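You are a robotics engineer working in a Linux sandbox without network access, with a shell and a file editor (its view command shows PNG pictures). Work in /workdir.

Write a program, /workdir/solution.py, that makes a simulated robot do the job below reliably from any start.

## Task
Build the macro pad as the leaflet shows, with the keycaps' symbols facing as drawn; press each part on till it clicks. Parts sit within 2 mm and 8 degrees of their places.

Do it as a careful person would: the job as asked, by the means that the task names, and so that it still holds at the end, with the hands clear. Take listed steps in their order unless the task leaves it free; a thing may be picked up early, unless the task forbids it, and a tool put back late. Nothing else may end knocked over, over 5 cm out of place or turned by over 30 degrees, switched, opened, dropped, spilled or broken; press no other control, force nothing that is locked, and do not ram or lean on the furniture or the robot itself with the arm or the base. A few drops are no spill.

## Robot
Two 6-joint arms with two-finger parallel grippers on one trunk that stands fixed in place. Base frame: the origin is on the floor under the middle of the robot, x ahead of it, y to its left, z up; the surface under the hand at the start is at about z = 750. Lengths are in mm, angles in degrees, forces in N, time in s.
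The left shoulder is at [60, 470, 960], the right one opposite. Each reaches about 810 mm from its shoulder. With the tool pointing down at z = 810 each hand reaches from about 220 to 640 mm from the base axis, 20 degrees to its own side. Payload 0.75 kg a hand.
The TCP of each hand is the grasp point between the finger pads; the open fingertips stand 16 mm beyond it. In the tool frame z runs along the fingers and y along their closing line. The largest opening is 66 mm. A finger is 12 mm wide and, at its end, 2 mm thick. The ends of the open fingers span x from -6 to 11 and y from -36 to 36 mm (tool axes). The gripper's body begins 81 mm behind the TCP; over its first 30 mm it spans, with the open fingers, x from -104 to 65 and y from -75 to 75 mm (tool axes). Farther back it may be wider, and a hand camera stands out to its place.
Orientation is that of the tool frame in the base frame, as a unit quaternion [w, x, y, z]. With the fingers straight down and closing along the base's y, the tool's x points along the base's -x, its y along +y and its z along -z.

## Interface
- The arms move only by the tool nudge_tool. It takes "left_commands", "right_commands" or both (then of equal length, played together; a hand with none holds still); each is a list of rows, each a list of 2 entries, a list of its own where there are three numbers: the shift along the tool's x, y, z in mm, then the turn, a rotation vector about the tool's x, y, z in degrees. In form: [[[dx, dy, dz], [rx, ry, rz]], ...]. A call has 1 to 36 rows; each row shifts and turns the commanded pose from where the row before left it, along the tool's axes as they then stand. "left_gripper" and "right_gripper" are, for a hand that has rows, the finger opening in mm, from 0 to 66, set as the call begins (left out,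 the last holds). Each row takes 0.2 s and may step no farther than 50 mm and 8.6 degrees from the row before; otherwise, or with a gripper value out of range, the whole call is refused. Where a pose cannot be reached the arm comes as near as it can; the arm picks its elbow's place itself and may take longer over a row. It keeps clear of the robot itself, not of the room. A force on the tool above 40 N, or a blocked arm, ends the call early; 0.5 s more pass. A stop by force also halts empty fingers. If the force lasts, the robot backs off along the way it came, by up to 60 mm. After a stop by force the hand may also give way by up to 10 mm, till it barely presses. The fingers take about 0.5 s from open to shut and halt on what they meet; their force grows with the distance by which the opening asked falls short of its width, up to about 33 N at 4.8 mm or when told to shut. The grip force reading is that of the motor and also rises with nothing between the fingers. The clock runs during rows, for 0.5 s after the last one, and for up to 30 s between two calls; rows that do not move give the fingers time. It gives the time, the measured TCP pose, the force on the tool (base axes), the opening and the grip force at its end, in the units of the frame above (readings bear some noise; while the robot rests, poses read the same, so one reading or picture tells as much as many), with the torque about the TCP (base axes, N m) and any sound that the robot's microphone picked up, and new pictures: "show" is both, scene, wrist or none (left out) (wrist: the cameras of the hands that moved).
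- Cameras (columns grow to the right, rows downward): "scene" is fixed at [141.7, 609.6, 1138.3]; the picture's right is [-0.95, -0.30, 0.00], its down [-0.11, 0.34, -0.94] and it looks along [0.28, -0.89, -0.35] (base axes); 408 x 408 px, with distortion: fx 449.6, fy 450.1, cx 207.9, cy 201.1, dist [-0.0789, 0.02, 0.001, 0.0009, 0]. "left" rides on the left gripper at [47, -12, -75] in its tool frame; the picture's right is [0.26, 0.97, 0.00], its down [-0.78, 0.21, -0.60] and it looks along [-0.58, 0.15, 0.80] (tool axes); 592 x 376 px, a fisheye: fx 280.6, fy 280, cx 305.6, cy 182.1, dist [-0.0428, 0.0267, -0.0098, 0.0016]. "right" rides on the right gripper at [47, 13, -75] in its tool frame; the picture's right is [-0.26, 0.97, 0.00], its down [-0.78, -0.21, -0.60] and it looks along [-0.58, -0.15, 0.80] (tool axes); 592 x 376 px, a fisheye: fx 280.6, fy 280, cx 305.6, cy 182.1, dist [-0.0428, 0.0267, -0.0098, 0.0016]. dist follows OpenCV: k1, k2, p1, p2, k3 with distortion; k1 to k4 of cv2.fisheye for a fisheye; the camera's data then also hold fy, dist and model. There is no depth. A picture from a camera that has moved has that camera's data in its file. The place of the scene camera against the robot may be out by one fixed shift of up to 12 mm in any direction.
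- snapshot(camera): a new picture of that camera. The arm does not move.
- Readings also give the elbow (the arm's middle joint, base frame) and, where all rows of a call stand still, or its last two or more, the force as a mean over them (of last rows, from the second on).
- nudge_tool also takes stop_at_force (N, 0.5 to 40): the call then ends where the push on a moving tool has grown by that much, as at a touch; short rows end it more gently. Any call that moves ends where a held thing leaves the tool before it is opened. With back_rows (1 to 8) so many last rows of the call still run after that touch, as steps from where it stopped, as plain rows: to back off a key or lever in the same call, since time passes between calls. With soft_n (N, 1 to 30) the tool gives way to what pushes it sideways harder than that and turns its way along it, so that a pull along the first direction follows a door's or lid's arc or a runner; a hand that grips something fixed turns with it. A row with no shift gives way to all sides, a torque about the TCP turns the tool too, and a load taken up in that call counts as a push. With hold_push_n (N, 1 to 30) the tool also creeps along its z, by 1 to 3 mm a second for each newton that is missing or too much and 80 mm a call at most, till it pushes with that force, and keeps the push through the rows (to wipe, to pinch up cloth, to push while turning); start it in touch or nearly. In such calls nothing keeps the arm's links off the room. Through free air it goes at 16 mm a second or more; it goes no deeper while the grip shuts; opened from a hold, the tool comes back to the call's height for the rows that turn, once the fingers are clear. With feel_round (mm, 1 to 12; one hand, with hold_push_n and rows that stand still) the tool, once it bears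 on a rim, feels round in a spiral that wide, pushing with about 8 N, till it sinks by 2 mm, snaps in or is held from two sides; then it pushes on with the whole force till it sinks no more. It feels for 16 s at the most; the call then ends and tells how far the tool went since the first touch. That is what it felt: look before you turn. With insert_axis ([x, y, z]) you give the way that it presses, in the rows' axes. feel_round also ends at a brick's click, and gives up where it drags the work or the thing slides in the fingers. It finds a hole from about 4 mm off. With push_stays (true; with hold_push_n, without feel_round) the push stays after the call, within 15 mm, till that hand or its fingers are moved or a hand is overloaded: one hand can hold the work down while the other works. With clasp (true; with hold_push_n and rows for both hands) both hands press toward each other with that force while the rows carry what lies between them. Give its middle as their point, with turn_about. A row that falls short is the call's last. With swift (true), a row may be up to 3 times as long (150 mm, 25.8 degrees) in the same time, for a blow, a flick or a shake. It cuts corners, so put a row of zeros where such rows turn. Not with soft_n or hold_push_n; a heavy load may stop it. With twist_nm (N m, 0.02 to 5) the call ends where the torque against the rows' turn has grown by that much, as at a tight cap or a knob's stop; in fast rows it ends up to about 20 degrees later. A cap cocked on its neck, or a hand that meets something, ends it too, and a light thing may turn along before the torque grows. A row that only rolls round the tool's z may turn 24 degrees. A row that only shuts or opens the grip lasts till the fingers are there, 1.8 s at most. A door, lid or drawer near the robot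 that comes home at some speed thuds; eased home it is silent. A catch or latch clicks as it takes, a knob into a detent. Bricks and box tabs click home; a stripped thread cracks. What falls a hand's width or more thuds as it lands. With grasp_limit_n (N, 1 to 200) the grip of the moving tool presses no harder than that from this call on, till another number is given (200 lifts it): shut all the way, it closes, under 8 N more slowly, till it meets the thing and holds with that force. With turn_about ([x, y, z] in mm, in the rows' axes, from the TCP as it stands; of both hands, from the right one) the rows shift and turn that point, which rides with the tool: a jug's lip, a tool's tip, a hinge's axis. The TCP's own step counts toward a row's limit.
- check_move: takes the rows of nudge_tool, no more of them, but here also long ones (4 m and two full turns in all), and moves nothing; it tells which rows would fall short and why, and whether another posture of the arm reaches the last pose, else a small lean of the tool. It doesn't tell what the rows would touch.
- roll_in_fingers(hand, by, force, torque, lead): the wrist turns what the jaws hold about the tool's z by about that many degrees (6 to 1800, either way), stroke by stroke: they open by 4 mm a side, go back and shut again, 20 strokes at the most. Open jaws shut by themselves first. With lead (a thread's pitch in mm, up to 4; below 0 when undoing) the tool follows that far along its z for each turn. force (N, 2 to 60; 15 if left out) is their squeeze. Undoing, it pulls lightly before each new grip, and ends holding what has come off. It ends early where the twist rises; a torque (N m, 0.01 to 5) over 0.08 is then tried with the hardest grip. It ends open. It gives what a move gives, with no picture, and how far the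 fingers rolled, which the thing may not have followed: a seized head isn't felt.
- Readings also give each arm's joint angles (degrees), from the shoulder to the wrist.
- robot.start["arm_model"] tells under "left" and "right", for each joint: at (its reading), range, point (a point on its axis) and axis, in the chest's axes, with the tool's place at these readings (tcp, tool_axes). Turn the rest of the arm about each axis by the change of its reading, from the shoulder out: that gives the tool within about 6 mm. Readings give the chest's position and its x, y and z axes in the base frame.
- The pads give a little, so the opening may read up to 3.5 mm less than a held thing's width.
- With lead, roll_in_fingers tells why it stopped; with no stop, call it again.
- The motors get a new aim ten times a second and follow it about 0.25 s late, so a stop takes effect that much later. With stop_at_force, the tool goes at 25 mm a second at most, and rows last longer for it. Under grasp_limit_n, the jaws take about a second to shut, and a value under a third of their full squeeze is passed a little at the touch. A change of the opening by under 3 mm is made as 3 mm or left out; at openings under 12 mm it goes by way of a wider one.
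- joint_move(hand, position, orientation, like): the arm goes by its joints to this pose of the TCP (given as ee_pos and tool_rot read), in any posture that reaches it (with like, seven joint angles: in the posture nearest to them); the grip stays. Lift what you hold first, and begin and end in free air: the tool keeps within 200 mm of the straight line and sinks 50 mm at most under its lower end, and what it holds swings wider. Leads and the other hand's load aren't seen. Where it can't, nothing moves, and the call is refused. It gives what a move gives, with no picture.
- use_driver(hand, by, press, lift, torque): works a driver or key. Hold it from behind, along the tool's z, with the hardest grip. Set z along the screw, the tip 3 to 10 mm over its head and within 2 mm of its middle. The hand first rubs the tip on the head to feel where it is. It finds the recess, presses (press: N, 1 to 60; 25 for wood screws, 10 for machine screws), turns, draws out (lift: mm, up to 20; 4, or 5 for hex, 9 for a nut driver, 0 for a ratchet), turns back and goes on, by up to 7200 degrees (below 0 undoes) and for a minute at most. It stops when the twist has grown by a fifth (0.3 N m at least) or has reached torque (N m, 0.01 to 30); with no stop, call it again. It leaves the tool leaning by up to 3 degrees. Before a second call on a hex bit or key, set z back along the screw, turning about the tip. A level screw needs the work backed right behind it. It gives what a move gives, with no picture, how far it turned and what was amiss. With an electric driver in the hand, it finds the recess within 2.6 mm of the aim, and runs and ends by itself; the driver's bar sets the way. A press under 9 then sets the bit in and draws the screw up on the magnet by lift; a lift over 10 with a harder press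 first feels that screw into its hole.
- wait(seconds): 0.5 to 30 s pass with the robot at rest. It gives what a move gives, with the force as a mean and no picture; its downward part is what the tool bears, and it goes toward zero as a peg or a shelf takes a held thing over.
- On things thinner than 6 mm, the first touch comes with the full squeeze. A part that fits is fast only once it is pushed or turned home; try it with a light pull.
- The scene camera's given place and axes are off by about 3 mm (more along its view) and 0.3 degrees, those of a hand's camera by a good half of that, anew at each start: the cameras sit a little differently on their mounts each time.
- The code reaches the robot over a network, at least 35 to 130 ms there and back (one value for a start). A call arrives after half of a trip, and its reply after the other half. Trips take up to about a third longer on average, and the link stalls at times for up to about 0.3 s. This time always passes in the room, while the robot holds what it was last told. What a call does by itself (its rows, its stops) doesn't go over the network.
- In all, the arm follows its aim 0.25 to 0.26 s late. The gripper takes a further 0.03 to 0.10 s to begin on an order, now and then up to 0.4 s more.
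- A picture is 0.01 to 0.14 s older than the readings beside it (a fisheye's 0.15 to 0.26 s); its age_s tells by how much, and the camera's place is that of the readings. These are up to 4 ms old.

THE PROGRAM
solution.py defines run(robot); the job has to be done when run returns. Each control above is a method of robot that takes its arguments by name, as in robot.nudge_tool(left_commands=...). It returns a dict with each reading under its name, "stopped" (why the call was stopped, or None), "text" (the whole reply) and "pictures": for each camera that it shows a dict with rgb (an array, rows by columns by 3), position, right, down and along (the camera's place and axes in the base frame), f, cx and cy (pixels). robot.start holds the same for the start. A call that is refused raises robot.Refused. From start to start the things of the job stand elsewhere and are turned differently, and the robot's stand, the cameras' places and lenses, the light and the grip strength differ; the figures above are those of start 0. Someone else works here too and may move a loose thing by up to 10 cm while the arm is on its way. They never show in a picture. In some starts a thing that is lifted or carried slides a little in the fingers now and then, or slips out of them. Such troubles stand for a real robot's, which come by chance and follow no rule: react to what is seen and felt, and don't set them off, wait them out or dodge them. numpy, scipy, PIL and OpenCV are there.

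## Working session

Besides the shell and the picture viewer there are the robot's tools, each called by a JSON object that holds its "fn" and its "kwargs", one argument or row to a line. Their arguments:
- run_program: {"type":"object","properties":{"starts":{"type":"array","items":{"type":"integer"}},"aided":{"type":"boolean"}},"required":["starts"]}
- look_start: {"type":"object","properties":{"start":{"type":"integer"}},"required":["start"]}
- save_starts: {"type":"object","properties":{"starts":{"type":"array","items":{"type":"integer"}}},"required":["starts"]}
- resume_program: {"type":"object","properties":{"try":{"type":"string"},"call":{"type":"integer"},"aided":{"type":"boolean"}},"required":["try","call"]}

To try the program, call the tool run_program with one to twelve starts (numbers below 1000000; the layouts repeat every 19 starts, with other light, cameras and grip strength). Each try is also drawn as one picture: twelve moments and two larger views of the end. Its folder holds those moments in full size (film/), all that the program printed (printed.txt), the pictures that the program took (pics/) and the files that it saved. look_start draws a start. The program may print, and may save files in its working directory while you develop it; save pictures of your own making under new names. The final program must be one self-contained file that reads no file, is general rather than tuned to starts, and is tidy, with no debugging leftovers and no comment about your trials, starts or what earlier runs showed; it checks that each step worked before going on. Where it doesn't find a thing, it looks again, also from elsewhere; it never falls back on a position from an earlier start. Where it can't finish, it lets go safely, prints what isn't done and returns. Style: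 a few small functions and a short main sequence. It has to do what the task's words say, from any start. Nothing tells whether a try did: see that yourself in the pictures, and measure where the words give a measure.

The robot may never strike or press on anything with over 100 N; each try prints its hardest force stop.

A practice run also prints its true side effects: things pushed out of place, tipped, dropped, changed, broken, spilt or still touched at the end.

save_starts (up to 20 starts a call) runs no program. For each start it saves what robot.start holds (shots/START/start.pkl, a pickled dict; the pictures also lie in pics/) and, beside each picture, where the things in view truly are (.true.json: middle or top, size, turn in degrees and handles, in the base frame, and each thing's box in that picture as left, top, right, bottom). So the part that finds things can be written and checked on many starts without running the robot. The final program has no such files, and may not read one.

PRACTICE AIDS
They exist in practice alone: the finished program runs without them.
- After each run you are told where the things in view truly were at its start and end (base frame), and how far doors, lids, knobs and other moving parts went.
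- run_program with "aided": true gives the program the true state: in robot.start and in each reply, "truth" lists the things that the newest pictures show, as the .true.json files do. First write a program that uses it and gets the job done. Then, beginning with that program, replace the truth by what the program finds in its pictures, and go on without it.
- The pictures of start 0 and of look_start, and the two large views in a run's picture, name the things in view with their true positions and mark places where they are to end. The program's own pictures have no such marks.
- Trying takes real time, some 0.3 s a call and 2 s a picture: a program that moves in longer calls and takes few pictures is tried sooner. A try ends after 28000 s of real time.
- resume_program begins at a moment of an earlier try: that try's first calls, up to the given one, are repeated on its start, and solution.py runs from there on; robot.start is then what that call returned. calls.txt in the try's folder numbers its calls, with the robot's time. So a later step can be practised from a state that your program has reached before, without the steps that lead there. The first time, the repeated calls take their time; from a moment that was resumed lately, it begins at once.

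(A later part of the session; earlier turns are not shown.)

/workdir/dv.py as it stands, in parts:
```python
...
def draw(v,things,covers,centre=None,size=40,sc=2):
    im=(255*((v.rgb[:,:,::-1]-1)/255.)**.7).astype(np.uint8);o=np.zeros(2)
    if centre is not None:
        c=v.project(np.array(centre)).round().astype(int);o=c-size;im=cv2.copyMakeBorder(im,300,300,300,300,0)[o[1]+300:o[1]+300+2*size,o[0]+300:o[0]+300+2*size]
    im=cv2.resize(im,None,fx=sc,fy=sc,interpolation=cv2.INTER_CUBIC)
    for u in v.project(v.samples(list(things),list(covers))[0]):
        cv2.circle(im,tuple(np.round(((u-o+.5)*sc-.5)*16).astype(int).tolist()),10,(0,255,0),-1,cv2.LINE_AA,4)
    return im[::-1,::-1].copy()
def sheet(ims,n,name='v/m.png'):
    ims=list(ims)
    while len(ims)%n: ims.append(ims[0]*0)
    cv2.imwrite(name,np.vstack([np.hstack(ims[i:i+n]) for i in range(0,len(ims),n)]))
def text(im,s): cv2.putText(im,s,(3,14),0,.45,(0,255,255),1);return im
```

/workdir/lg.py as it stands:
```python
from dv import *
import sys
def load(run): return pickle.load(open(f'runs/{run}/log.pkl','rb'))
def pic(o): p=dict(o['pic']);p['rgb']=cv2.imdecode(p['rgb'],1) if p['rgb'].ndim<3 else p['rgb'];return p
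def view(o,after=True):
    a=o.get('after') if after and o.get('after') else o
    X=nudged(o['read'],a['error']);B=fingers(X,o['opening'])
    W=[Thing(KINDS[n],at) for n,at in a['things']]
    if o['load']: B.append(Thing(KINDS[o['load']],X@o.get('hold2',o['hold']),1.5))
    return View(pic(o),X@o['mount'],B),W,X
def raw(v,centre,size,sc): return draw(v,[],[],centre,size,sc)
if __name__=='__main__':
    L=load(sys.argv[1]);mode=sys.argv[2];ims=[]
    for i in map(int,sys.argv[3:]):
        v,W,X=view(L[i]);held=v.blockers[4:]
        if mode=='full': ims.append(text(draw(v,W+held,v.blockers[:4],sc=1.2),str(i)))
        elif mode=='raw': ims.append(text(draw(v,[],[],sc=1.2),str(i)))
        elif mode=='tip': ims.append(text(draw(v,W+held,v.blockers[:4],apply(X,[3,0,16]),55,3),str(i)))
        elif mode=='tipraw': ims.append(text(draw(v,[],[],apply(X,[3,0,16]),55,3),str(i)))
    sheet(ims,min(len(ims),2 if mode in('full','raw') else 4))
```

{"fn": "run_program", "kwargs": {
  "starts": [77,79,80,83,85,86,88,89,91,92,93,94],
  "aided": true
}}

```text
start 77: the program ran to its end; ended at 1573 s after 1326 calls; force stops 0; side effects: none; picture: runs/040_start77/film.png
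truly, at the start (base frame, mm): key switch middle [585.0, 175.0, 768.0], turned -90.0 degrees; key switch middle [585.0, 140.0, 768.0], turned -90.0 degrees; key switch middle [585.0, 105.0, 768.0], turned -90.0 degrees; key switch middle [585.0, 70.0, 768.0], turned -90.0 degrees; key switch middle [525.0, 175.0, 768.0], turned -90.0 degrees; key switch middle [525.0, 140.0, 768.0], turned -90.0 degrees; key switch middle [525.0, 105.0, 768.0], turned -90.0 degrees; key switch middle [525.0, 70.0, 768.0], turned -90.0 degrees; red keycap middle [537.0, -251.0, 764.0], turned -90.0 degrees; orange keycap middle [597.0, -153.0, 764.0], turned -90.0 degrees; yellow keycap middle [477.0, -202.0, 764.0], turned -90.0 degrees; green keycap middle [597.0, -251.0, 764.0], turned -90.0 degrees; teal keycap middle [597.0, -202.0, 764.0], turned -90.0 degrees; blue keycap middle [477.0, -153.0, 764.0], turned -90.0 degrees; purple keycap middle [537.0, -202.0, 764.0], turned -90.0 degrees; white keycap middle [537.0, -153.0, 764.0], turned -90.0 degrees
truly, at the end (base frame, mm): key switch middle [543.0, 11.0, 777.0], turned -90.0 degrees; key switch middle [544.0, -27.0, 777.0], turned -90.0 degrees; key switch middle [500.0, 11.0, 777.0], turned -89.0 degrees; key switch middle [501.0, -27.0, 777.0], turned -89.0 degrees; key switch middle [544.0, -8.0, 777.0], turned -90.0 degrees; key switch middle [544.0, -46.0, 777.0], turned -90.0 degrees; key switch middle [501.0, -8.0, 777.0], turned -91.0 degrees; key switch middle [501.0, -46.0, 777.0], turned -90.0 degrees; red keycap middle [543.0, 11.0, 787.0], turned -91.0 degrees; orange keycap middle [544.0, -8.0, 787.0], turned -91.0 degrees; yellow keycap middle [544.0, -27.0, 787.0], turned -90.0 degrees; green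 keycap middle [544.0, -46.0, 787.0], turned -86.0 degrees; teal keycap middle [500.0, 11.0, 787.0], turned -90.0 degrees; blue keycap middle [501.0, -8.0, 787.0], turned -92.0 degrees; purple keycap middle [501.0, -27.0, 787.0], turned -89.0 degrees; white keycap middle [501.0, -46.0, 787.0], turned -91.0 degrees
Trouble: the switch did not click (step 5)
The macro pad is built. (step 19)

start 79: the program ran to its end; ended at 1824 s after 1380 calls; force stops 0; side effects: none; picture: runs/040_start79/film.png
truly, at the start (base frame, mm): key switch middle [485.0, 75.0, 768.0], turned -90.0 degrees; key switch middle [485.0, 40.0, 768.0], turned -90.0 degrees; key switch middle [485.0, 5.0, 768.0], turned -90.0 degrees; key switch middle [485.0, -30.0, 768.0], turned -90.0 degrees; key switch middle [425.0, 75.0, 768.0], turned -90.0 degrees; key switch middle [425.0, 40.0, 768.0], turned -90.0 degrees; key switch middle [425.0, 5.0, 768.0], turned -90.0 degrees; key switch middle [425.0, -30.0, 768.0], turned -90.0 degrees; red keycap middle [437.0, -351.0, 764.0], turned -90.0 degrees; orange keycap middle [497.0, -253.0, 764.0], turned -90.0 degrees; yellow keycap middle [377.0, -302.0, 764.0], turned -90.0 degrees; green keycap middle [497.0, -351.0, 764.0], turned -90.0 degrees; teal keycap middle [497.0, -302.0, 764.0], turned -90.0 degrees; blue keycap middle [377.0, -253.0, 764.0], turned -90.0 degrees; purple keycap middle [437.0, -302.0, 764.0], turned -90.0 degrees; white keycap middle [437.0, -253.0, 764.0], turned -90.0 degrees
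truly, at the end (base frame, mm): key switch middle [422.0, -76.0, 777.0], turned -89.0 degrees; key switch middle [423.0, -114.0, 777.0], turned -89.0 degrees; key switch middle [379.0, -77.0, 777.0], turned -89.0 degrees; key switch middle [380.0, -115.0, 777.0], turned 1.0 degrees; key switch middle [423.0, -95.0, 777.0], turned -89.0 degrees; key switch middle [424.0, -133.0, 777.0], turned -89.0 degrees; key switch middle [380.0, -96.0, 777.0], turned -89.0 degrees; key switch middle [381.0, -134.0, 777.0], turned -89.0 degrees; red keycap middle [422.0, -76.0, 787.0], turned -90.0 degrees; orange keycap middle [423.0, -95.0, 787.0], turned -90.0 degrees; yellow keycap middle [423.0, -114.0, 787.0], turned -90.0 degrees; green keycap middle [424.0, -133.0, 787.0], turned -92.0 degrees; teal keycap middle [379.0, -77.0, 787.0], turned -90.0 degrees; blue keycap middle [380.0, -96.0, 787.0], turned -89.0 degrees; purple keycap middle [380.0, -115.0, 787.0], turned -90.0 degrees; white keycap middle [381.0, -134.0, 787.0], turned -89.0 degrees
Trouble: the switch did not click (step 1)
Trouble: a move was stopped (stopped in row 4 (right hand): the held thing left the tool; the commanded pose is now the measured one) (step 6)
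Trouble: a rail of the board was missed (step 19)
Trouble: a rail of the board was missed (step 19)
Trouble: a rail of the board was missed (step 19)
The macro pad is built. (step 19)

start 80: the program ran to its end; ended at 1324 s after 1029 calls; force stops 1, the hardest at 40 N; side effects: none; picture: runs/040_start80/film.png
truly, at the start (base frame, mm): key switch middle [535.0, 126.0, 768.0], turned -90.0 degrees; key switch middle [535.0, 91.0, 768.0], turned -90.0 degrees; key switch middle [535.0, 56.0, 768.0], turned -90.0 degrees; key switch middle [535.0, 21.0, 768.0], turned -90.0 degrees; key switch middle [475.0, 126.0, 768.0], turned -90.0 degrees; key switch middle [475.0, 91.0, 768.0], turned -90.0 degrees; key switch middle [475.0, 56.0, 768.0], turned -90.0 degrees; key switch middle [475.0, 21.0, 768.0], turned -90.0 degrees; red keycap middle [487.0, -301.0, 764.0], turned -90.0 degrees; orange keycap middle [547.0, -203.0, 764.0], turned -90.0 degrees; yellow keycap middle [427.0, -252.0, 764.0], turned -90.0 degrees; green keycap middle [547.0, -301.0, 764.0], turned -90.0 degrees; teal keycap middle [547.0, -252.0, 764.0], turned -90.0 degrees; blue keycap middle [427.0, -203.0, 764.0], turned -90.0 degrees; purple keycap middle [487.0, -252.0, 764.0], turned -90.0 degrees; white keycap middle [487.0, -203.0, 764.0], turned -90.0 degrees
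truly, at the end (base frame, mm): key switch middle [489.0, -38.0, 777.0], turned -179.0 degrees; key switch middle [489.0, -76.0, 777.0], turned -89.0 degrees; key switch middle [446.0, -39.0, 777.0], turned -89.0 degrees; key switch middle [489.0, -57.0, 777.0], turned -89.0 degrees; key switch middle [490.0, -95.0, 777.0], turned -89.0 degrees; key switch middle [447.0, -96.0, 777.0], turned -89.0 degrees; red keycap middle [489.0, -38.0, 787.0], turned -91.0 degrees; orange keycap middle [489.0, -57.0, 787.0], turned -91.0 degrees; yellow keycap middle [489.0, -76.0, 787.0], turned -91.0 degrees; green keycap middle [490.0, -95.0, 787.0], turned -88.0 degrees; teal keycap middle [446.0, -39.0, 787.0], turned -90.0 degrees; blue keycap middle [446.0, -58.0, 787.0], turned -90.0 degrees; purple keycap middle [446.0, -77.0, 787.0], turned -89.0 degrees; white keycap middle [447.0, -96.0, 787.0], turned -89.0 degrees; large knob middle [455.0, -138.0, 786.0], turned -87.0 degrees; small knob middle [506.0, -137.0, 786.0], turned -91.0 degrees
Trouble: a move was stopped (stopped in row 5 (left hand): the held thing left the tool; the commanded pose is now the measured one) (step 0)
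Trouble: a move was stopped (stopped in row 1 (left hand): the force on the tool passed its limit at 40 N (the readings are from after the stop); the commanded pose is now the measured one) (step 19)
The macro pad is built. (step 19)

start 83: the program ran to its end; ended at 1254 s after 1052 calls; force stops 0; side effects: none; picture: runs/040_start83/film.png
truly, at the start (base frame, mm): key switch middle [435.0, 226.0, 768.0], turned -90.0 degrees; key switch middle [435.0, 191.0, 768.0], turned -90.0 degrees; key switch middle [435.0, 156.0, 768.0], turned -90.0 degrees; key switch middle [435.0, 121.0, 768.0], turned -90.0 degrees; key switch middle [375.0, 226.0, 768.0], turned -90.0 degrees; key switch middle [375.0, 191.0, 768.0], turned -90.0 degrees; key switch middle [375.0, 156.0, 768.0], turned -90.0 degrees; key switch middle [375.0, 121.0, 768.0], turned -90.0 degrees; red keycap middle [387.0, -201.0, 764.0], turned -90.0 degrees; orange keycap middle [447.0, -103.0, 764.0], turned -90.0 degrees; yellow keycap middle [327.0, -152.0, 764.0], turned -90.0 degrees; green keycap middle [447.0, -201.0, 764.0], turned -90.0 degrees; teal keycap middle [447.0, -152.0, 764.0], turned -90.0 degrees; blue keycap middle [327.0, -103.0, 764.0], turned -90.0 degrees; purple keycap middle [387.0, -152.0, 764.0], turned -90.0 degrees; white keycap middle [387.0, -103.0, 764.0], turned -90.0 degrees
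truly, at the end (base frame, mm): key switch middle [400.0, 2.0, 777.0], turned -88.0 degrees; key switch middle [357.0, 1.0, 777.0], turned -88.0 degrees; red keycap middle [398.0, 59.0, 787.0], turned -88.0 degrees; orange keycap middle [398.0, 40.0, 787.0], turned -89.0 degrees; yellow keycap middle [399.0, 21.0, 787.0], turned -89.0 degrees; green keycap middle [400.0, 2.0, 787.0], turned -89.0 degrees; teal keycap middle [355.0, 58.0, 787.0], turned -89.0 degrees; blue keycap middle [355.0, 39.0, 787.0], turned -91.0 degrees; purple keycap middle [356.0, 20.0, 787.0], turned -89.0 degrees; white keycap middle [357.0, 1.0, 787.0], turned -91.0 degrees; large knob middle [366.0, -41.0, 786.0], turned -76.0 degrees; small knob middle [417.0, -39.0, 786.0], turned -90.0 degrees; small display middle [435.0, 32.0, 779.0], turned -89.0 degrees; microfibre cloth middle [382.0, 498.0, 753.0], its own corners [[279.0, 605.0, 753.0], [273.0, 401.0, 753.0], [479.0, 394.0, 753.0], [485.0, 599.0, 754.0]], 100% lying open; grey felt coaster middle [580.0, 430.0, 752.0], turned -90.0 degrees; grey project board middle [376.0, 11.0, 761.0], turned -90.0 degrees
Trouble: the orange keycap is not where it was (step 10)
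Trouble: a move was stopped (stopped in row 9 (left hand): the held thing left the tool; the commanded pose is now the measured one) (step 18)
The macro pad is built. (step 19)

start 85: the program ran to its end; ended at 1225 s after 1065 calls; force stops 0; side effects: none; picture: runs/040_start85/film.png
truly, at the start (base frame, mm): key switch middle [485.0, 175.0, 768.0], turned -90.0 degrees; key switch middle [485.0, 140.0, 768.0], turned -90.0 degrees; key switch middle [485.0, 105.0, 768.0], turned -90.0 degrees; key switch middle [485.0, 70.0, 768.0], turned -90.0 degrees; key switch middle [425.0, 175.0, 768.0], turned -90.0 degrees; key switch middle [425.0, 140.0, 768.0], turned -90.0 degrees; key switch middle [425.0, 105.0, 768.0], turned -90.0 degrees; key switch middle [425.0, 70.0, 768.0], turned -90.0 degrees; red keycap middle [437.0, -251.0, 764.0], turned -90.0 degrees; orange keycap middle [497.0, -153.0, 764.0], turned -90.0 degrees; yellow keycap middle [377.0, -202.0, 764.0], turned -90.0 degrees; green keycap middle [497.0, -251.0, 764.0], turned -90.0 degrees; teal keycap middle [497.0, -202.0, 764.0], turned -90.0 degrees; blue keycap middle [377.0, -153.0, 764.0], turned -90.0 degrees; purple keycap middle [437.0, -202.0, 764.0], turned -90.0 degrees; white keycap middle [437.0, -153.0, 764.0], turned -90.0 degrees
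truly, at the end (base frame, mm): key switch middle [440.0, -52.0, 777.0], turned -92.0 degrees; key switch middle [397.0, -50.0, 777.0], turned -91.0 degrees; red keycap middle [443.0, 5.0, 787.0], turned -94.0 degrees; orange keycap middle [442.0, -14.0, 787.0], turned -92.0 degrees; yellow keycap middle [441.0, -33.0, 787.0], turned -94.0 degrees; green keycap middle [440.0, -52.0, 787.0], turned -93.0 degrees; teal keycap middle [400.0, 7.0, 787.0], turned -94.0 degrees; blue keycap middle [399.0, -12.0, 787.0], turned -94.0 degrees; purple keycap middle [398.0, -31.0, 787.0], turned -93.0 degrees; white keycap middle [397.0, -50.0, 787.0], turned -94.0 degrees; large knob middle [403.0, -92.0, 786.0], turned -88.0 degrees; small knob middle [454.0, -95.0, 786.0], turned -88.0 degrees; small display middle [478.0, -25.0, 779.0], turned -93.0 degrees; microfibre cloth middle [432.0, 448.0, 753.0], its own corners [[329.0, 555.0, 753.0], [323.0, 351.0, 753.0], [529.0, 344.0, 753.0], [535.0, 549.0, 754.0]], 100% lying open; macro pad case middle [435.0, -47.0, 774.0], turned -93.0 degrees; grey felt coaster middle [630.0, 380.0, 752.0], turned -90.0 degrees
Trouble: the pad is not where it was (step 16)
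Trouble: the pad is not where it was (step 16)
The macro pad is built. (step 19)

start 86: the program ran to its end; ended at 1563 s after 1231 calls; force stops 0; side effects: none; picture: runs/040_start86/film.png
truly, at the start (base frame, mm): key switch middle [585.0, 175.0, 768.0], turned -90.0 degrees; key switch middle [585.0, 140.0, 768.0], turned -90.0 degrees; key switch middle [585.0, 105.0, 768.0], turned -90.0 degrees; key switch middle [585.0, 70.0, 768.0], turned -90.0 degrees; key switch middle [525.0, 175.0, 768.0], turned -90.0 degrees; key switch middle [525.0, 140.0, 768.0], turned -90.0 degrees; key switch middle [525.0, 105.0, 768.0], turned -90.0 degrees; key switch middle [525.0, 70.0, 768.0], turned -90.0 degrees; red keycap middle [537.0, -251.0, 764.0], turned -90.0 degrees; orange keycap middle [597.0, -153.0, 764.0], turned -90.0 degrees; yellow keycap middle [477.0, -202.0, 764.0], turned -90.0 degrees; green keycap middle [597.0, -251.0, 764.0], turned -90.0 degrees; teal keycap middle [597.0, -202.0, 764.0], turned -90.0 degrees; blue keycap middle [477.0, -153.0, 764.0], turned -90.0 degrees; purple keycap middle [537.0, -202.0, 764.0], turned -90.0 degrees; white keycap middle [537.0, -153.0, 764.0], turned -90.0 degrees
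truly, at the end (base frame, mm): key switch middle [537.0, 11.0, 777.0], turned -88.0 degrees; key switch middle [539.0, -27.0, 777.0], turned -88.0 degrees; key switch middle [494.0, 9.0, 777.0], turned -88.0 degrees; key switch middle [496.0, -29.0, 777.0], turned -89.0 degrees; key switch middle [538.0, -8.0, 777.0], turned -87.0 degrees; key switch middle [539.0, -46.0, 777.0], turned -88.0 degrees; key switch middle [495.0, -10.0, 777.0], turned -178.0 degrees; key switch middle [496.0, -48.0, 777.0], turned -88.0 degrees; red keycap middle [537.0, 11.0, 787.0], turned -90.0 degrees; orange keycap middle [538.0, -8.0, 787.0], turned -88.0 degrees; yellow keycap middle [539.0, -27.0, 787.0], turned -90.0 degrees; green keycap middle [539.0, -46.0, 787.0], turned -89.0 degrees; teal keycap middle [494.0, 9.0, 787.0], turned -91.0 degrees; blue keycap middle [495.0, -10.0, 787.0], turned -89.0 degrees; purple keycap middle [496.0, -29.0, 787.0], turned -90.0 degrees; white keycap middle [496.0, -48.0, 787.0], turned -89.0 degrees
Trouble: the switch was not gripped (step 5)
Trouble: the pad is not where it was (step 16)
Trouble: the pad is not where it was (step 16)
The macro pad is built. (step 19)

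start 88: the program ran to its end; ended at 1283 s after 1067 calls; force stops 0; side effects: none; picture: runs/040_start88/film.png
truly, at the start (base frame, mm): key switch middle [485.0, 225.0, 768.0], turned -90.0 degrees; key switch middle [485.0, 190.0, 768.0], turned -90.0 degrees; key switch middle [485.0, 155.0, 768.0], turned -90.0 degrees; key switch middle [485.0, 120.0, 768.0], turned -90.0 degrees; key switch middle [425.0, 225.0, 768.0], turned -90.0 degrees; key switch middle [425.0, 190.0, 768.0], turned -90.0 degrees; key switch middle [425.0, 155.0, 768.0], turned -90.0 degrees; key switch middle [425.0, 120.0, 768.0], turned -90.0 degrees; red keycap middle [437.0, -201.0, 764.0], turned -90.0 degrees; orange keycap middle [497.0, -103.0, 764.0], turned -90.0 degrees; yellow keycap middle [377.0, -152.0, 764.0], turned -90.0 degrees; green keycap middle [497.0, -201.0, 764.0], turned -90.0 degrees; teal keycap middle [497.0, -152.0, 764.0], turned -90.0 degrees; blue keycap middle [377.0, -103.0, 764.0], turned -90.0 degrees; purple keycap middle [437.0, -152.0, 764.0], turned -90.0 degrees; white keycap middle [437.0, -103.0, 764.0], turned -90.0 degrees
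truly, at the end (base frame, mm): key switch middle [446.0, 3.0, 777.0], turned -89.0 degrees; key switch middle [403.0, 2.0, 777.0], turned -89.0 degrees; red keycap middle [445.0, 60.0, 787.0], turned -91.0 degrees; orange keycap middle [445.0, 41.0, 787.0], turned -89.0 degrees; yellow keycap middle [446.0, 22.0, 787.0], turned -90.0 degrees; green keycap middle [446.0, 3.0, 787.0], turned -88.0 degrees; teal keycap middle [402.0, 59.0, 787.0], turned -90.0 degrees; blue keycap middle [402.0, 40.0, 787.0], turned -90.0 degrees; purple keycap middle [403.0, 21.0, 787.0], turned -90.0 degrees; white keycap middle [403.0, 2.0, 787.0], turned -86.0 degrees; large knob middle [412.0, -39.0, 786.0], turned -92.0 degrees; small knob middle [463.0, -39.0, 786.0], turned -91.0 degrees; small display middle [481.0, 32.0, 779.0], turned -89.0 degrees; microfibre cloth middle [432.0, 498.0, 753.0], its own corners [[329.0, 605.0, 753.0], [323.0, 401.0, 753.0], [529.0, 394.0, 753.0], [535.0, 599.0, 754.0]], 100% lying open; grey felt coaster middle [630.0, 430.0, 752.0], turned -90.0 degrees; grey project board middle [426.0, 10.0, 761.0], turned -90.0 degrees
Trouble: the switch did not click (step 4)
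The macro pad is built. (step 19)

start 89: the program ran to its end; ended at 1981 s after 1398 calls; force stops 0; side effects: none; picture: runs/040_start89/film.png
truly, at the start (base frame, mm): key switch middle [585.0, 126.0, 768.0], turned -90.0 degrees; key switch middle [585.0, 91.0, 768.0], turned -90.0 degrees; key switch middle [585.0, 56.0, 768.0], turned -90.0 degrees; key switch middle [585.0, 21.0, 768.0], turned -90.0 degrees; key switch middle [525.0, 126.0, 768.0], turned -90.0 degrees; key switch middle [525.0, 91.0, 768.0], turned -90.0 degrees; key switch middle [525.0, 56.0, 768.0], turned -90.0 degrees; key switch middle [525.0, 21.0, 768.0], turned -90.0 degrees; red keycap middle [537.0, -301.0, 764.0], turned -90.0 degrees; orange keycap middle [597.0, -203.0, 764.0], turned -90.0 degrees; yellow keycap middle [477.0, -252.0, 764.0], turned -90.0 degrees; green keycap middle [597.0, -301.0, 764.0], turned -90.0 degrees; teal keycap middle [597.0, -252.0, 764.0], turned -90.0 degrees; blue keycap middle [477.0, -203.0, 764.0], turned -90.0 degrees; purple keycap middle [537.0, -252.0, 764.0], turned -90.0 degrees; white keycap middle [537.0, -203.0, 764.0], turned -90.0 degrees
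truly, at the end (base frame, mm): key switch middle [541.0, -46.0, 777.0], turned -90.0 degrees; key switch middle [541.0, -84.0, 777.0], turned -90.0 degrees; key switch middle [498.0, -46.0, 777.0], turned -90.0 degrees; key switch middle [498.0, -84.0, 777.0], turned -90.0 degrees; key switch middle [541.0, -65.0, 777.0], turned -89.0 degrees; key switch middle [541.0, -103.0, 777.0], turned -90.0 degrees; key switch middle [498.0, -65.0, 777.0], turned -90.0 degrees; key switch middle [498.0, -103.0, 777.0], turned -90.0 degrees; red keycap middle [541.0, -46.0, 787.0], turned -92.0 degrees; orange keycap middle [541.0, -65.0, 787.0], turned -91.0 degrees; yellow keycap middle [541.0, -84.0, 787.0], turned -90.0 degrees; green keycap middle [541.0, -103.0, 787.0], turned -91.0 degrees; teal keycap middle [498.0, -46.0, 787.0], turned -90.0 degrees; blue keycap middle [498.0, -65.0, 787.0], turned -90.0 degrees; purple keycap middle [498.0, -84.0, 787.0], turned -89.0 degrees; white keycap middle [498.0, -103.0, 787.0], turned -92.0 degrees
Trouble: a move was stopped (stopped in row 2 (left hand): the held thing left the tool; the commanded pose is now the measured one) (step 6)
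Trouble: the large knob did not click (step 18)
Trouble: the large knob is not where it was (step 18)
Trouble: the large knob was not found (step 18)
Trouble: the large knob was not found (step 18)
Trouble: the large knob was not found (step 18)
Trouble: the large knob was not found (step 18)
Trouble: the large knob was not found (step 18)
Trouble: the large knob was not found (step 18)
Trouble: the large knob was not found (step 18)
Not fitted: large knob. (step 18)

start 91: the program ran to its end; ended at 1870 s after 1058 calls; force stops 0; side effects: none; picture: runs/040_start91/film.png
truly, at the start (base frame, mm): key switch middle [535.0, 225.0, 768.0], turned -90.0 degrees; key switch middle [535.0, 190.0, 768.0], turned -90.0 degrees; key switch middle [535.0, 155.0, 768.0], turned -90.0 degrees; key switch middle [535.0, 120.0, 768.0], turned -90.0 degrees; key switch middle [475.0, 225.0, 768.0], turned -90.0 degrees; key switch middle [475.0, 190.0, 768.0], turned -90.0 degrees; key switch middle [475.0, 155.0, 768.0], turned -90.0 degrees; key switch middle [475.0, 120.0, 768.0], turned -90.0 degrees; red keycap middle [487.0, -201.0, 764.0], turned -90.0 degrees; orange keycap middle [547.0, -103.0, 764.0], turned -90.0 degrees; yellow keycap middle [427.0, -152.0, 764.0], turned -90.0 degrees; green keycap middle [547.0, -201.0, 764.0], turned -90.0 degrees; teal keycap middle [547.0, -152.0, 764.0], turned -90.0 degrees; blue keycap middle [427.0, -103.0, 764.0], turned -90.0 degrees; purple keycap middle [487.0, -152.0, 764.0], turned -90.0 degrees; white keycap middle [487.0, -103.0, 764.0], turned -90.0 degrees
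truly, at the end (base frame, mm): key switch middle [494.0, 64.0, 777.0], turned -90.0 degrees; key switch middle [494.0, 45.0, 777.0], turned -90.0 degrees; key switch middle [493.0, 7.0, 777.0], turned -90.0 degrees; key switch middle [451.0, 46.0, 777.0], turned -91.0 degrees; key switch middle [345.0, 332.0, 758.0], turned -108.0 degrees; key switch middle [493.0, 26.0, 777.0], turned -90.0 degrees; key switch middle [451.0, 65.0, 777.0], turned -90.0 degrees; key switch middle [450.0, 26.0, 777.0], turned -89.0 degrees; red keycap middle [481.0, -200.0, 764.0], turned -90.0 degrees; orange keycap middle [541.0, -103.0, 764.0], turned -90.0 degrees; yellow keycap middle [420.0, -151.0, 764.0], turned -90.0 degrees; green keycap middle [541.0, -200.0, 764.0], turned -90.0 degrees; teal keycap middle [541.0, -151.0, 764.0], turned -90.0 degrees; blue keycap middle [421.0, -102.0, 764.0], turned -90.0 degrees; purple keycap middle [481.0, -152.0, 764.0], turned -90.0 degrees; white keycap middle [481.0, -103.0, 764.0], turned -90.0 degrees
Trouble: the switch has slipped out (step 1)
Trouble: the switch did not click (step 6)
Trouble: the switch was not found (step 7)
Trouble: the switch was not found (step 7)
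Trouble: the switch was not found (step 7)
Trouble: the switch was not found (step 7)
Trouble: the switch was not found (step 7)
Trouble: the switch was not found (step 7)
Trouble: the switch is not where it was (step 7)
Trouble: the switch was not found (step 7)
Trouble: the switch was not found (step 7)
Not fitted: switch, green keycap, yellow keycap, orange keycap, red keycap, white keycap, purple keycap, blue keycap, teal keycap, display, small knob, large knob. (step 7)

start 92: the program ran to its end; ended at 1358 s after 1115 calls; force stops 0; side effects: none; picture: runs/040_start92/film.png
truly, at the start (base frame, mm): key switch middle [435.0, 275.0, 768.0], turned -90.0 degrees; key switch middle [435.0, 240.0, 768.0], turned -90.0 degrees; key switch middle [435.0, 205.0, 768.0], turned -90.0 degrees; key switch middle [435.0, 170.0, 768.0], turned -90.0 degrees; key switch middle [375.0, 275.0, 768.0], turned -90.0 degrees; key switch middle [375.0, 240.0, 768.0], turned -90.0 degrees; key switch middle [375.0, 205.0, 768.0], turned -90.0 degrees; key switch middle [375.0, 170.0, 768.0], turned -90.0 degrees; red keycap middle [387.0, -151.0, 764.0], turned -90.0 degrees; orange keycap middle [447.0, -53.0, 764.0], turned -90.0 degrees; yellow keycap middle [327.0, -102.0, 764.0], turned -90.0 degrees; green keycap middle [447.0, -151.0, 764.0], turned -90.0 degrees; teal keycap middle [447.0, -102.0, 764.0], turned -90.0 degrees; blue keycap middle [327.0, -53.0, 764.0], turned -90.0 degrees; purple keycap middle [387.0, -102.0, 764.0], turned -90.0 degrees; white keycap middle [387.0, -53.0, 764.0], turned -90.0 degrees
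truly, at the end (base frame, mm): key switch middle [387.0, 45.0, 777.0], turned -87.0 degrees; key switch middle [344.0, 43.0, 777.0], turned -87.0 degrees; red keycap middle [384.0, 103.0, 787.0], turned -88.0 degrees; orange keycap middle [385.0, 83.0, 787.0], turned -87.0 degrees; yellow keycap middle [386.0, 64.0, 787.0], turned -90.0 degrees; green keycap middle [387.0, 45.0, 787.0], turned -89.0 degrees; teal keycap middle [341.0, 101.0, 787.0], turned -89.0 degrees; blue keycap middle [342.0, 81.0, 787.0], turned -90.0 degrees; purple keycap middle [343.0, 62.0, 787.0], turned -88.0 degrees; white keycap middle [344.0, 43.0, 787.0], turned -92.0 degrees; large knob middle [354.0, 2.0, 786.0], turned -97.0 degrees; small knob middle [404.0, 4.0, 786.0], turned -89.0 degrees; small display middle [421.0, 76.0, 779.0], turned -86.0 degrees; microfibre cloth middle [382.0, 548.0, 753.0], its own corners [[279.0, 655.0, 753.0], [273.0, 451.0, 753.0], [479.0, 444.0, 753.0], [485.0, 649.0, 754.0]], 100% lying open; grey project board middle [365.0, 54.0, 761.0], turned -90.0 degrees; macro pad case middle [380.0, 50.0, 774.0], turned -87.0 degrees
Trouble: the pad is not where it was (step 17)
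Trouble: the pad is not where it was (step 17)
The macro pad is built. (step 19)

start 93: the program ran to its end; ended at 1195 s after 999 calls; force stops 0; side effects: none; picture: runs/040_start93/film.png
truly, at the start (base frame, mm): key switch middle [485.0, 175.0, 768.0], turned -90.0 degrees; key switch middle [485.0, 140.0, 768.0], turned -90.0 degrees; key switch middle [485.0, 105.0, 768.0], turned -90.0 degrees; key switch middle [485.0, 70.0, 768.0], turned -90.0 degrees; key switch middle [425.0, 175.0, 768.0], turned -90.0 degrees; key switch middle [425.0, 140.0, 768.0], turned -90.0 degrees; key switch middle [425.0, 105.0, 768.0], turned -90.0 degrees; key switch middle [425.0, 70.0, 768.0], turned -90.0 degrees; red keycap middle [437.0, -251.0, 764.0], turned -90.0 degrees; orange keycap middle [497.0, -153.0, 764.0], turned -90.0 degrees; yellow keycap middle [377.0, -202.0, 764.0], turned -90.0 degrees; green keycap middle [497.0, -251.0, 764.0], turned -90.0 degrees; teal keycap middle [497.0, -202.0, 764.0], turned -90.0 degrees; blue keycap middle [377.0, -153.0, 764.0], turned -90.0 degrees; purple keycap middle [437.0, -202.0, 764.0], turned -90.0 degrees; white keycap middle [437.0, -153.0, 764.0], turned -90.0 degrees
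truly, at the end (base frame, mm): key switch middle [450.0, -45.0, 777.0], turned -87.0 degrees; key switch middle [407.0, -47.0, 777.0], turned -87.0 degrees; red keycap middle [448.0, 12.0, 787.0], turned -87.0 degrees; orange keycap middle [448.0, -7.0, 787.0], turned -88.0 degrees; yellow keycap middle [449.0, -26.0, 787.0], turned -88.0 degrees; green keycap middle [450.0, -45.0, 787.0], turned -89.0 degrees; teal keycap middle [405.0, 10.0, 787.0], turned -90.0 degrees; blue keycap middle [406.0, -9.0, 787.0], turned -92.0 degrees; purple keycap middle [406.0, -28.0, 787.0], turned -89.0 degrees; white keycap middle [407.0, -47.0, 787.0], turned -87.0 degrees; large knob middle [417.0, -89.0, 786.0], turned -88.0 degrees; small knob middle [468.0, -86.0, 786.0], turned -89.0 degrees; small display middle [485.0, -15.0, 779.0], turned -87.0 degrees; microfibre cloth middle [432.0, 448.0, 753.0], its own corners [[329.0, 555.0, 753.0], [323.0, 351.0, 753.0], [529.0, 344.0, 753.0], [535.0, 549.0, 754.0]], 100% lying open; macro pad case middle [444.0, -40.0, 774.0], turned -87.0 degrees; grey project board middle [427.0, -39.0, 761.0], turned -90.0 degrees
Trouble: the display did not click (step 16)
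The macro pad is built. (step 19)

start 94: the program ran to its end; ended at 1777 s after 1463 calls; force stops 0; side effects: none; picture: runs/040_start94/film.png
truly, at the start (base frame, mm): key switch middle [385.0, 175.0, 768.0], turned -90.0 degrees; key switch middle [385.0, 140.0, 768.0], turned -90.0 degrees; key switch middle [385.0, 105.0, 768.0], turned -90.0 degrees; key switch middle [385.0, 70.0, 768.0], turned -90.0 degrees; key switch middle [325.0, 175.0, 768.0], turned -90.0 degrees; key switch middle [325.0, 140.0, 768.0], turned -90.0 degrees; key switch middle [325.0, 105.0, 768.0], turned -90.0 degrees; key switch middle [325.0, 70.0, 768.0], turned -90.0 degrees; red keycap middle [337.0, -251.0, 764.0], turned -90.0 degrees; orange keycap middle [397.0, -153.0, 764.0], turned -90.0 degrees; yellow keycap middle [277.0, -202.0, 764.0], turned -90.0 degrees; green keycap middle [397.0, -251.0, 764.0], turned -90.0 degrees; teal keycap middle [397.0, -202.0, 764.0], turned -90.0 degrees; blue keycap middle [277.0, -153.0, 764.0], turned -90.0 degrees; purple keycap middle [337.0, -202.0, 764.0], turned -90.0 degrees; white keycap middle [337.0, -153.0, 764.0], turned -90.0 degrees
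truly, at the end (base frame, mm): key switch middle [348.0, -40.0, 777.0], turned -89.0 degrees; key switch middle [305.0, -41.0, 777.0], turned -90.0 degrees; red keycap middle [347.0, 17.0, 787.0], turned -90.0 degrees; orange keycap middle [347.0, -2.0, 787.0], turned -90.0 degrees; yellow keycap middle [347.0, -21.0, 787.0], turned -89.0 degrees; green keycap middle [348.0, -40.0, 787.0], turned -89.0 degrees; teal keycap middle [304.0, 16.0, 787.0], turned -90.0 degrees; blue keycap middle [304.0, -3.0, 787.0], turned -89.0 degrees; purple keycap middle [304.0, -22.0, 787.0], turned -89.0 degrees; white keycap middle [305.0, -41.0, 787.0], turned -90.0 degrees; large knob middle [314.0, -83.0, 786.0], turned -91.0 degrees; small knob middle [365.0, -82.0, 786.0], turned -92.0 degrees; small display middle [383.0, -11.0, 779.0], turned -88.0 degrees; microfibre cloth middle [332.0, 448.0, 753.0], its own corners [[229.0, 555.0, 753.0], [223.0, 351.0, 753.0], [429.0, 344.0, 753.0], [435.0, 549.0, 754.0]], 100% lying open; grey felt coaster middle [530.0, 380.0, 752.0], turned -90.0 degrees; macro pad case middle [342.0, -35.0, 774.0], turned -89.0 degrees
Trouble: the switch did not click (step 3)
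Trouble: a move was stopped (stopped in row 6 (left hand): the held thing left the tool; the commanded pose is now the measured one) (step 5)
Trouble: the switch did not click (step 7)
Trouble: the purple keycap did not click (step 13)
The macro pad is built. (step 19)
```

```bash
cd /workdir; cat ctx.sh; grep -n "SLIDE" runs/040_start79/dev.txt; awk '/SLIDE/{c++} c>=2' runs/040_start79/dev.txt | grep -v "sight#" | cut -c1-200 | head -50
```

```text
# ctx.sh run start pattern before after
grep -B$4 -A$5 "$3" runs/$1_start$2/dev.txt | sed 's/ key switch \[.*//; s/ [a-z]* keycap \[[0-9]*\.0,.*//; s/; the commanded pose.*//; s/array//g; s/  */ /g' | cut -c1-${6:-170}
10:SLIDE [-25.  10.   0.]
540:SLIDE [ 21.62 -10.63   0.  ]
557:SLIDE [ 21.11 -11.19  -0.  ]
574:SLIDE [ 20.73 -11.63   0.  ]
SLIDE [ 21.62 -10.63   0.  ]
  look#194 c1216 t=1599 [0.88, 0.87] err [ 1.8 -5.  -2.7 -0.1  0.6  2.9] board [ 398.5 -130.6  760.2] -0.5 tip [ -77.1 -239.    65.1]
     settle 3 [ 0.35  0.04 -1.45] lag [ 0.1 -0.4  0.8]
  GRIP right 12.1 13.0 moved [-0.6 -0.3 -1. ] tip [ -70.98 -244.41    3.45] key switch [380.0, -133.0, 777.0] yaw -89.0 tilt 0
  look#195 c1223 t=1612 [0.64, 0.63] err [-0.8 -6.9 -2.1  4.9 -1.6 -5.4] board [ 396.5 -130.6  760.2] -0.5 tip [-64.  239.1  73.2]
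     settle 6 [-2.08  0.58  1.  ] lag [ -7.7   1.3 -10.8]
     settle 2 [-1.88 -0.32  1.  ] lag [ -7.6  -1.3 -10.9]
  BOTH [([322.5, -369.8, 782.3], [0.6, 1.4, 4.1], 28.1), ([331.8, 121.2, 788.1], [-5.2, 8.2, 17.6], 26.9)]
Trouble: a rail of the board was missed
RECOVER 1 c1240
SURVEY [('pad', 417, -129, 1), ('board', 399, -130, -1)] floor 760.3 [array([-1.1, -1. ,  4.1, -0.3, -0.4,  2.9]), array([ 0.2,  2.1, -3.8,  2.7, -0.3, -6.1])] MISSING []
SLIDE [ 21.11 -11.19  -0.  ]
  look#203 c1258 t=1679 [0.91, 0.91] err [ 0.8 -5.8 -2.4  1.1  0.6  2.8] board [ 399.  -130.1  760.3] -0.6 tip [ -72.2 -245.3   65.5]
     settle 3 [-0.37 -0.15 -1.3 ] lag [-0.9 -0.2  0.7]
  GRIP right 12.1 12.9 moved [-2.3 -1.9 -1.7] tip [ -71.97 -245.81    2.6 ] key switch [380.0, -133.0, 777.0] yaw -89.0 tilt 0
  look#204 c1265 t=1692 [0.63, 0.64] err [ 1.7 -5.8 -2.4  4.7 -1.2 -5.5] board [ 399.  -130.1  760.3] -0.6 tip [-65.5 244.   66.7]
     settle 6 [-1.85  0.46  0.9 ] lag [ -6.8   2.1 -10.5]
     settle 26 [ 1.01 -0.32 -0.27] lag [ 2.  -3.3  6.5]
  BOTH [([322.5, -368.8, 781.5], [-0.5, -0.2, 1.8], 28.1), ([328.3, 119.9, 793.3], [-0.5, -0.6, -2.6], 28.1)]
Trouble: a rail of the board was missed
RECOVER 2 c1306
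SURVEY [('pad', 418, -129, 1), ('board', 399, -130, -1)] floor 760.2 [array([-0.9, -1.5,  3.6, -0. , -0.4,  3.1]), array([-0.3,  1.7, -3.6,  3. , -0.4, -6. ])] MISSING []
SLIDE [ 20.73 -11.63   0.  ]
  look#212 c1324 t=1777 [0.92, 0.91] err [ 1.  -4.7 -2.7  0.8  0.5  2.7] board [ 399.4 -129.6  760.2] -0.5 tip [ -72.2 -245.8   67.3]
     settle 3 [ 0.65 -0.06 -1.28] lag [0.4 0.1 0.1]
  GRIP right 12.1 12.8 moved [ 0.9 -1.5 -1. ] tip [ -69.7  -245.43    3.28] key switch [381.0, -134.0, 777.0] yaw -89.0 tilt 0
  look#213 c1331 t=1790 [0.64, 0.66] err [ 0.2 -5.6 -2.1  4.9 -1.4 -5.4] board [ 399.2 -129.6  760.2] -0.5 tip [-63.4 243.   67.2]
     settle 6 [-2.35  0.07  1.  ] lag [-9.7 -0.2 -9.5]
     settle 3 [-0.82 -0.5   0.9 ] lag [ -8.1  -3.4 -13.6]
  BOTH [([325.4, -368.9, 782.0], [1.3, 1.2, 2.3], 28.1), ([332.8, 121.2, 787.8], [-4.5, 9.3, 23.8], 26.5)]
Trouble: a rail of the board was missed
The macro pad is built.
cpu 108
```

```bash
cd /workdir && awk '/SLIDE/{c++} c>=2' runs/040_start80/dev.txt | grep -v "sight#" | cut -c1-200 | head -40; for s in 85 86 92; do echo $s; grep -B4 -A9 -m1 "pad is not where" runs/040_start$s/dev.txt | cut -c1-190; done
```

```text
SLIDE [ 41.42 -46.83  -0.  ]
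  look#157 c969 t=1250 [0.84, 0.83] err [ 2.8 -3.3 -0.8  2.7  3.1 -2.5] board [428.7 -41.2 758.5] -0.7 tip [ -72.4 -248.5   70.9]
     settle 4 [ 0.42 -0.05 -0.81] lag [-2.9 -3.7 -5.4]
  GRIP right 12.1 15.5 moved [ 0.2 -0.9 -0.6] tip [ -70.18 -244.83    3.21] key switch [408.0, -32.0, 777.0] yaw -90.0 tilt 0
  look#158 c977 t=1262 [0.97, 0.96] err [ 0.4  1.3 -3.   3.5 -3.  -4.4] board [428.7 -41.2 758.5] -0.7 tip [-69.8 249.9  69.3]
     settle 5 [ 0.67 -0.3  -1.25] lag [ 4.7 -3.2  4.6]
  GRIP left 12.1 12.7 moved [ 0.2 -1.2 -0.3] tip [-70.38 243.03   3.95] key switch [408.0, -32.0, 777.0] yaw -90.0 tilt 0
  BOTH [([351.3, -281.9, 778.6], [2.7, 1.7, 5.3], 12.1), ([359.6, 201.2, 781.7], [-0.5, -1.5, 5.7], 11.7)]
  BOTH [([351.2, -282.0, 779.4], [-3.2, -2.9, -5.4], 12.1), ([359.5, 201.5, 781.7], [6.9, -5.4, 5.3], 11.7)]
  BOTH [([389.1, -323.4, 779.7], [-7.3, -0.6, -4.6], 12.1), ([390.7, 160.7, 781.8], [-16.8, 14.3, 13.1], 11.7)]
  BOTH [([392.5, -329.3, 779.7], [-4.9, -0.9, -4.6], 12.1), ([396.3, 154.7, 781.5], [-23.1, 19.8, 18.5], 11.7)]
  BOTH [([392.6, -329.3, 779.4], [1.6, 1.9, -0.7], 28.1), ([396.8, 153.5, 781.5], [3.6, -1.8, -0.8], 27.7)]
Trouble: a move was stopped (stopped in row 1 (left hand): the force on the tool passed its limit at 40 N (the readings are from after the stop); the commanded pose is now the measured one)
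RECOVER 1 c992
SURVEY [('pad', 483, -89, 0), ('board', 467, -88, 0)] floor 758.2 [array([-0.4,  0.5,  5.2,  1.3,  2.1, -1.2]), array([ 0.8, -0.9, -5.7,  2.3, -1.4, -3.2])] MISSING []
The macro pad is built.
cpu 55
85
   TEXT the right tool went since the first touch: [-6.6, -5.4, -0.2]
  PUSH c892 display feel [-6.1 -4.4  1.2  1.2  1.5 -2.6] [0.2, -2.5, 10.0] 15.9 dt 16.8 clicked False
  RELAX [ 0.2  0.3  0.   0.2  0.  -0.2] [0.8, -0.1, 8.2] None
  look#132 c894 t=1039 [0.53, 0.53] err [ 4.9  0.8  7.2  1.6  1.9 -6.9] pad [446.4 -36.6 778.5] -1.0 tip 
Trouble: the pad is not where it was
RECOVER 1 c894
  SQUEEZE 16.1 16.4
  VARIANT 1
  look#133 c899 t=1046 [0.44, 0.49] err [ 5.1  1.1  7.1  1.5  2.1 -6.8] pad [446.4 -36.6 778.5] -1.0 tip 
Trouble: the pad is not where it was
RECOVER 2 c899
  SQUEEZE 16.1 17.2
  orient#134 c901 [0.42] err [ 5.1  1.1  7.1  1.5  2.1 -6.8] roll -112 111.7
  VARIANT 1
86
  look#165 c1052 t=1347 [0.63, 0.91] err [-1.5 -0.4 -0.9 -1.1 -0.6  2.9] display [378.1  -9.6 759.3] 0.0 tip [0.1 0.6 9.4]
  GRIP right 16.2 14.7 moved [-0.7 -0.2 -0.7] tip [-0.54  0.47  8.74] key switch [428.0, -3.0, 777.0] yaw -176.0 tilt 0
  VARIANT 1
  look#166 c1057 t=1355 [0.3, 0.5] err [-2.5  0.1 -2.4 -1.8  0.6  2.3] pad [471.6 -27.6 777.1] 0.9 tip 
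Trouble: the pad is not where it was
RECOVER 1 c1057
  SQUEEZE 16.2 15.7
  VARIANT 1
  look#167 c1060 t=1360 [0.32, 0.46] err [-2.5  0.1 -2.4 -1.8  0.6  2.3] pad [471.6 -27.6 777.1] 0.9 tip 
Trouble: the pad is not where it was
RECOVER 2 c1060
  SQUEEZE 16.2 15.1
  orient#168 c1062 [0.37] err [-2.5  0.1 -2.4 -1.8  0.6  2.3] roll -119 118.8
  VARIANT 0
92
  look#140 c988 t=1216 [0.61, 0.86] err [ 2.4  3.6  1.5 -2.   1.4  4. ] small knob [296.4 203.1 754.8] 2.7 tip [ 0.4 -0.4  4.7]
  GRIP left 18.9 13.3 moved [-0.2  0.   0. ] tip [ 0.16 -0.37  4.73] large knob [299.0, 259.0, 766.0] yaw -90.0 tilt 0
  VARIANT 0
  look#141 c992 t=1224 [0.33, 0.47] err [ 1.   2.1  1.9 -1.6  2.1  3.9] pad [381.7  52.6 772.6] 1.0 tip 
Trouble: the pad is not where it was
RECOVER 1 c992
  SQUEEZE 18.9 13.3
  VARIANT 1
  look#142 c995 t=1228 [0.29, 0.45] err [ 1.   2.1  1.9 -1.6  2.1  3.9] pad [381.7  52.6 772.6] 1.0 tip 
Trouble: the pad is not where it was
RECOVER 2 c995
  SQUEEZE 18.9 13.2
  orient#143 c997 [0.34] err [ 1.   2.1  1.9 -1.6  2.1  3.9] roll 139 140.9
  VARIANT 0
```

```bash
cd /workdir && python - <<'E'
from lg import *
ims=[]
for r,i in [('040_start79',195),('040_start79',194),('040_start86',166),('040_start92',141),('040_start85',132),('040_start80',158)]:
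    v,W,X=view(load(r)[i]);ims.append(text(draw(v,W+v.blockers[4:],v.blockers[:4],sc=1.2),f'{r} {i}'))
sheet(ims,2)
E
```

```text
(no output)
```

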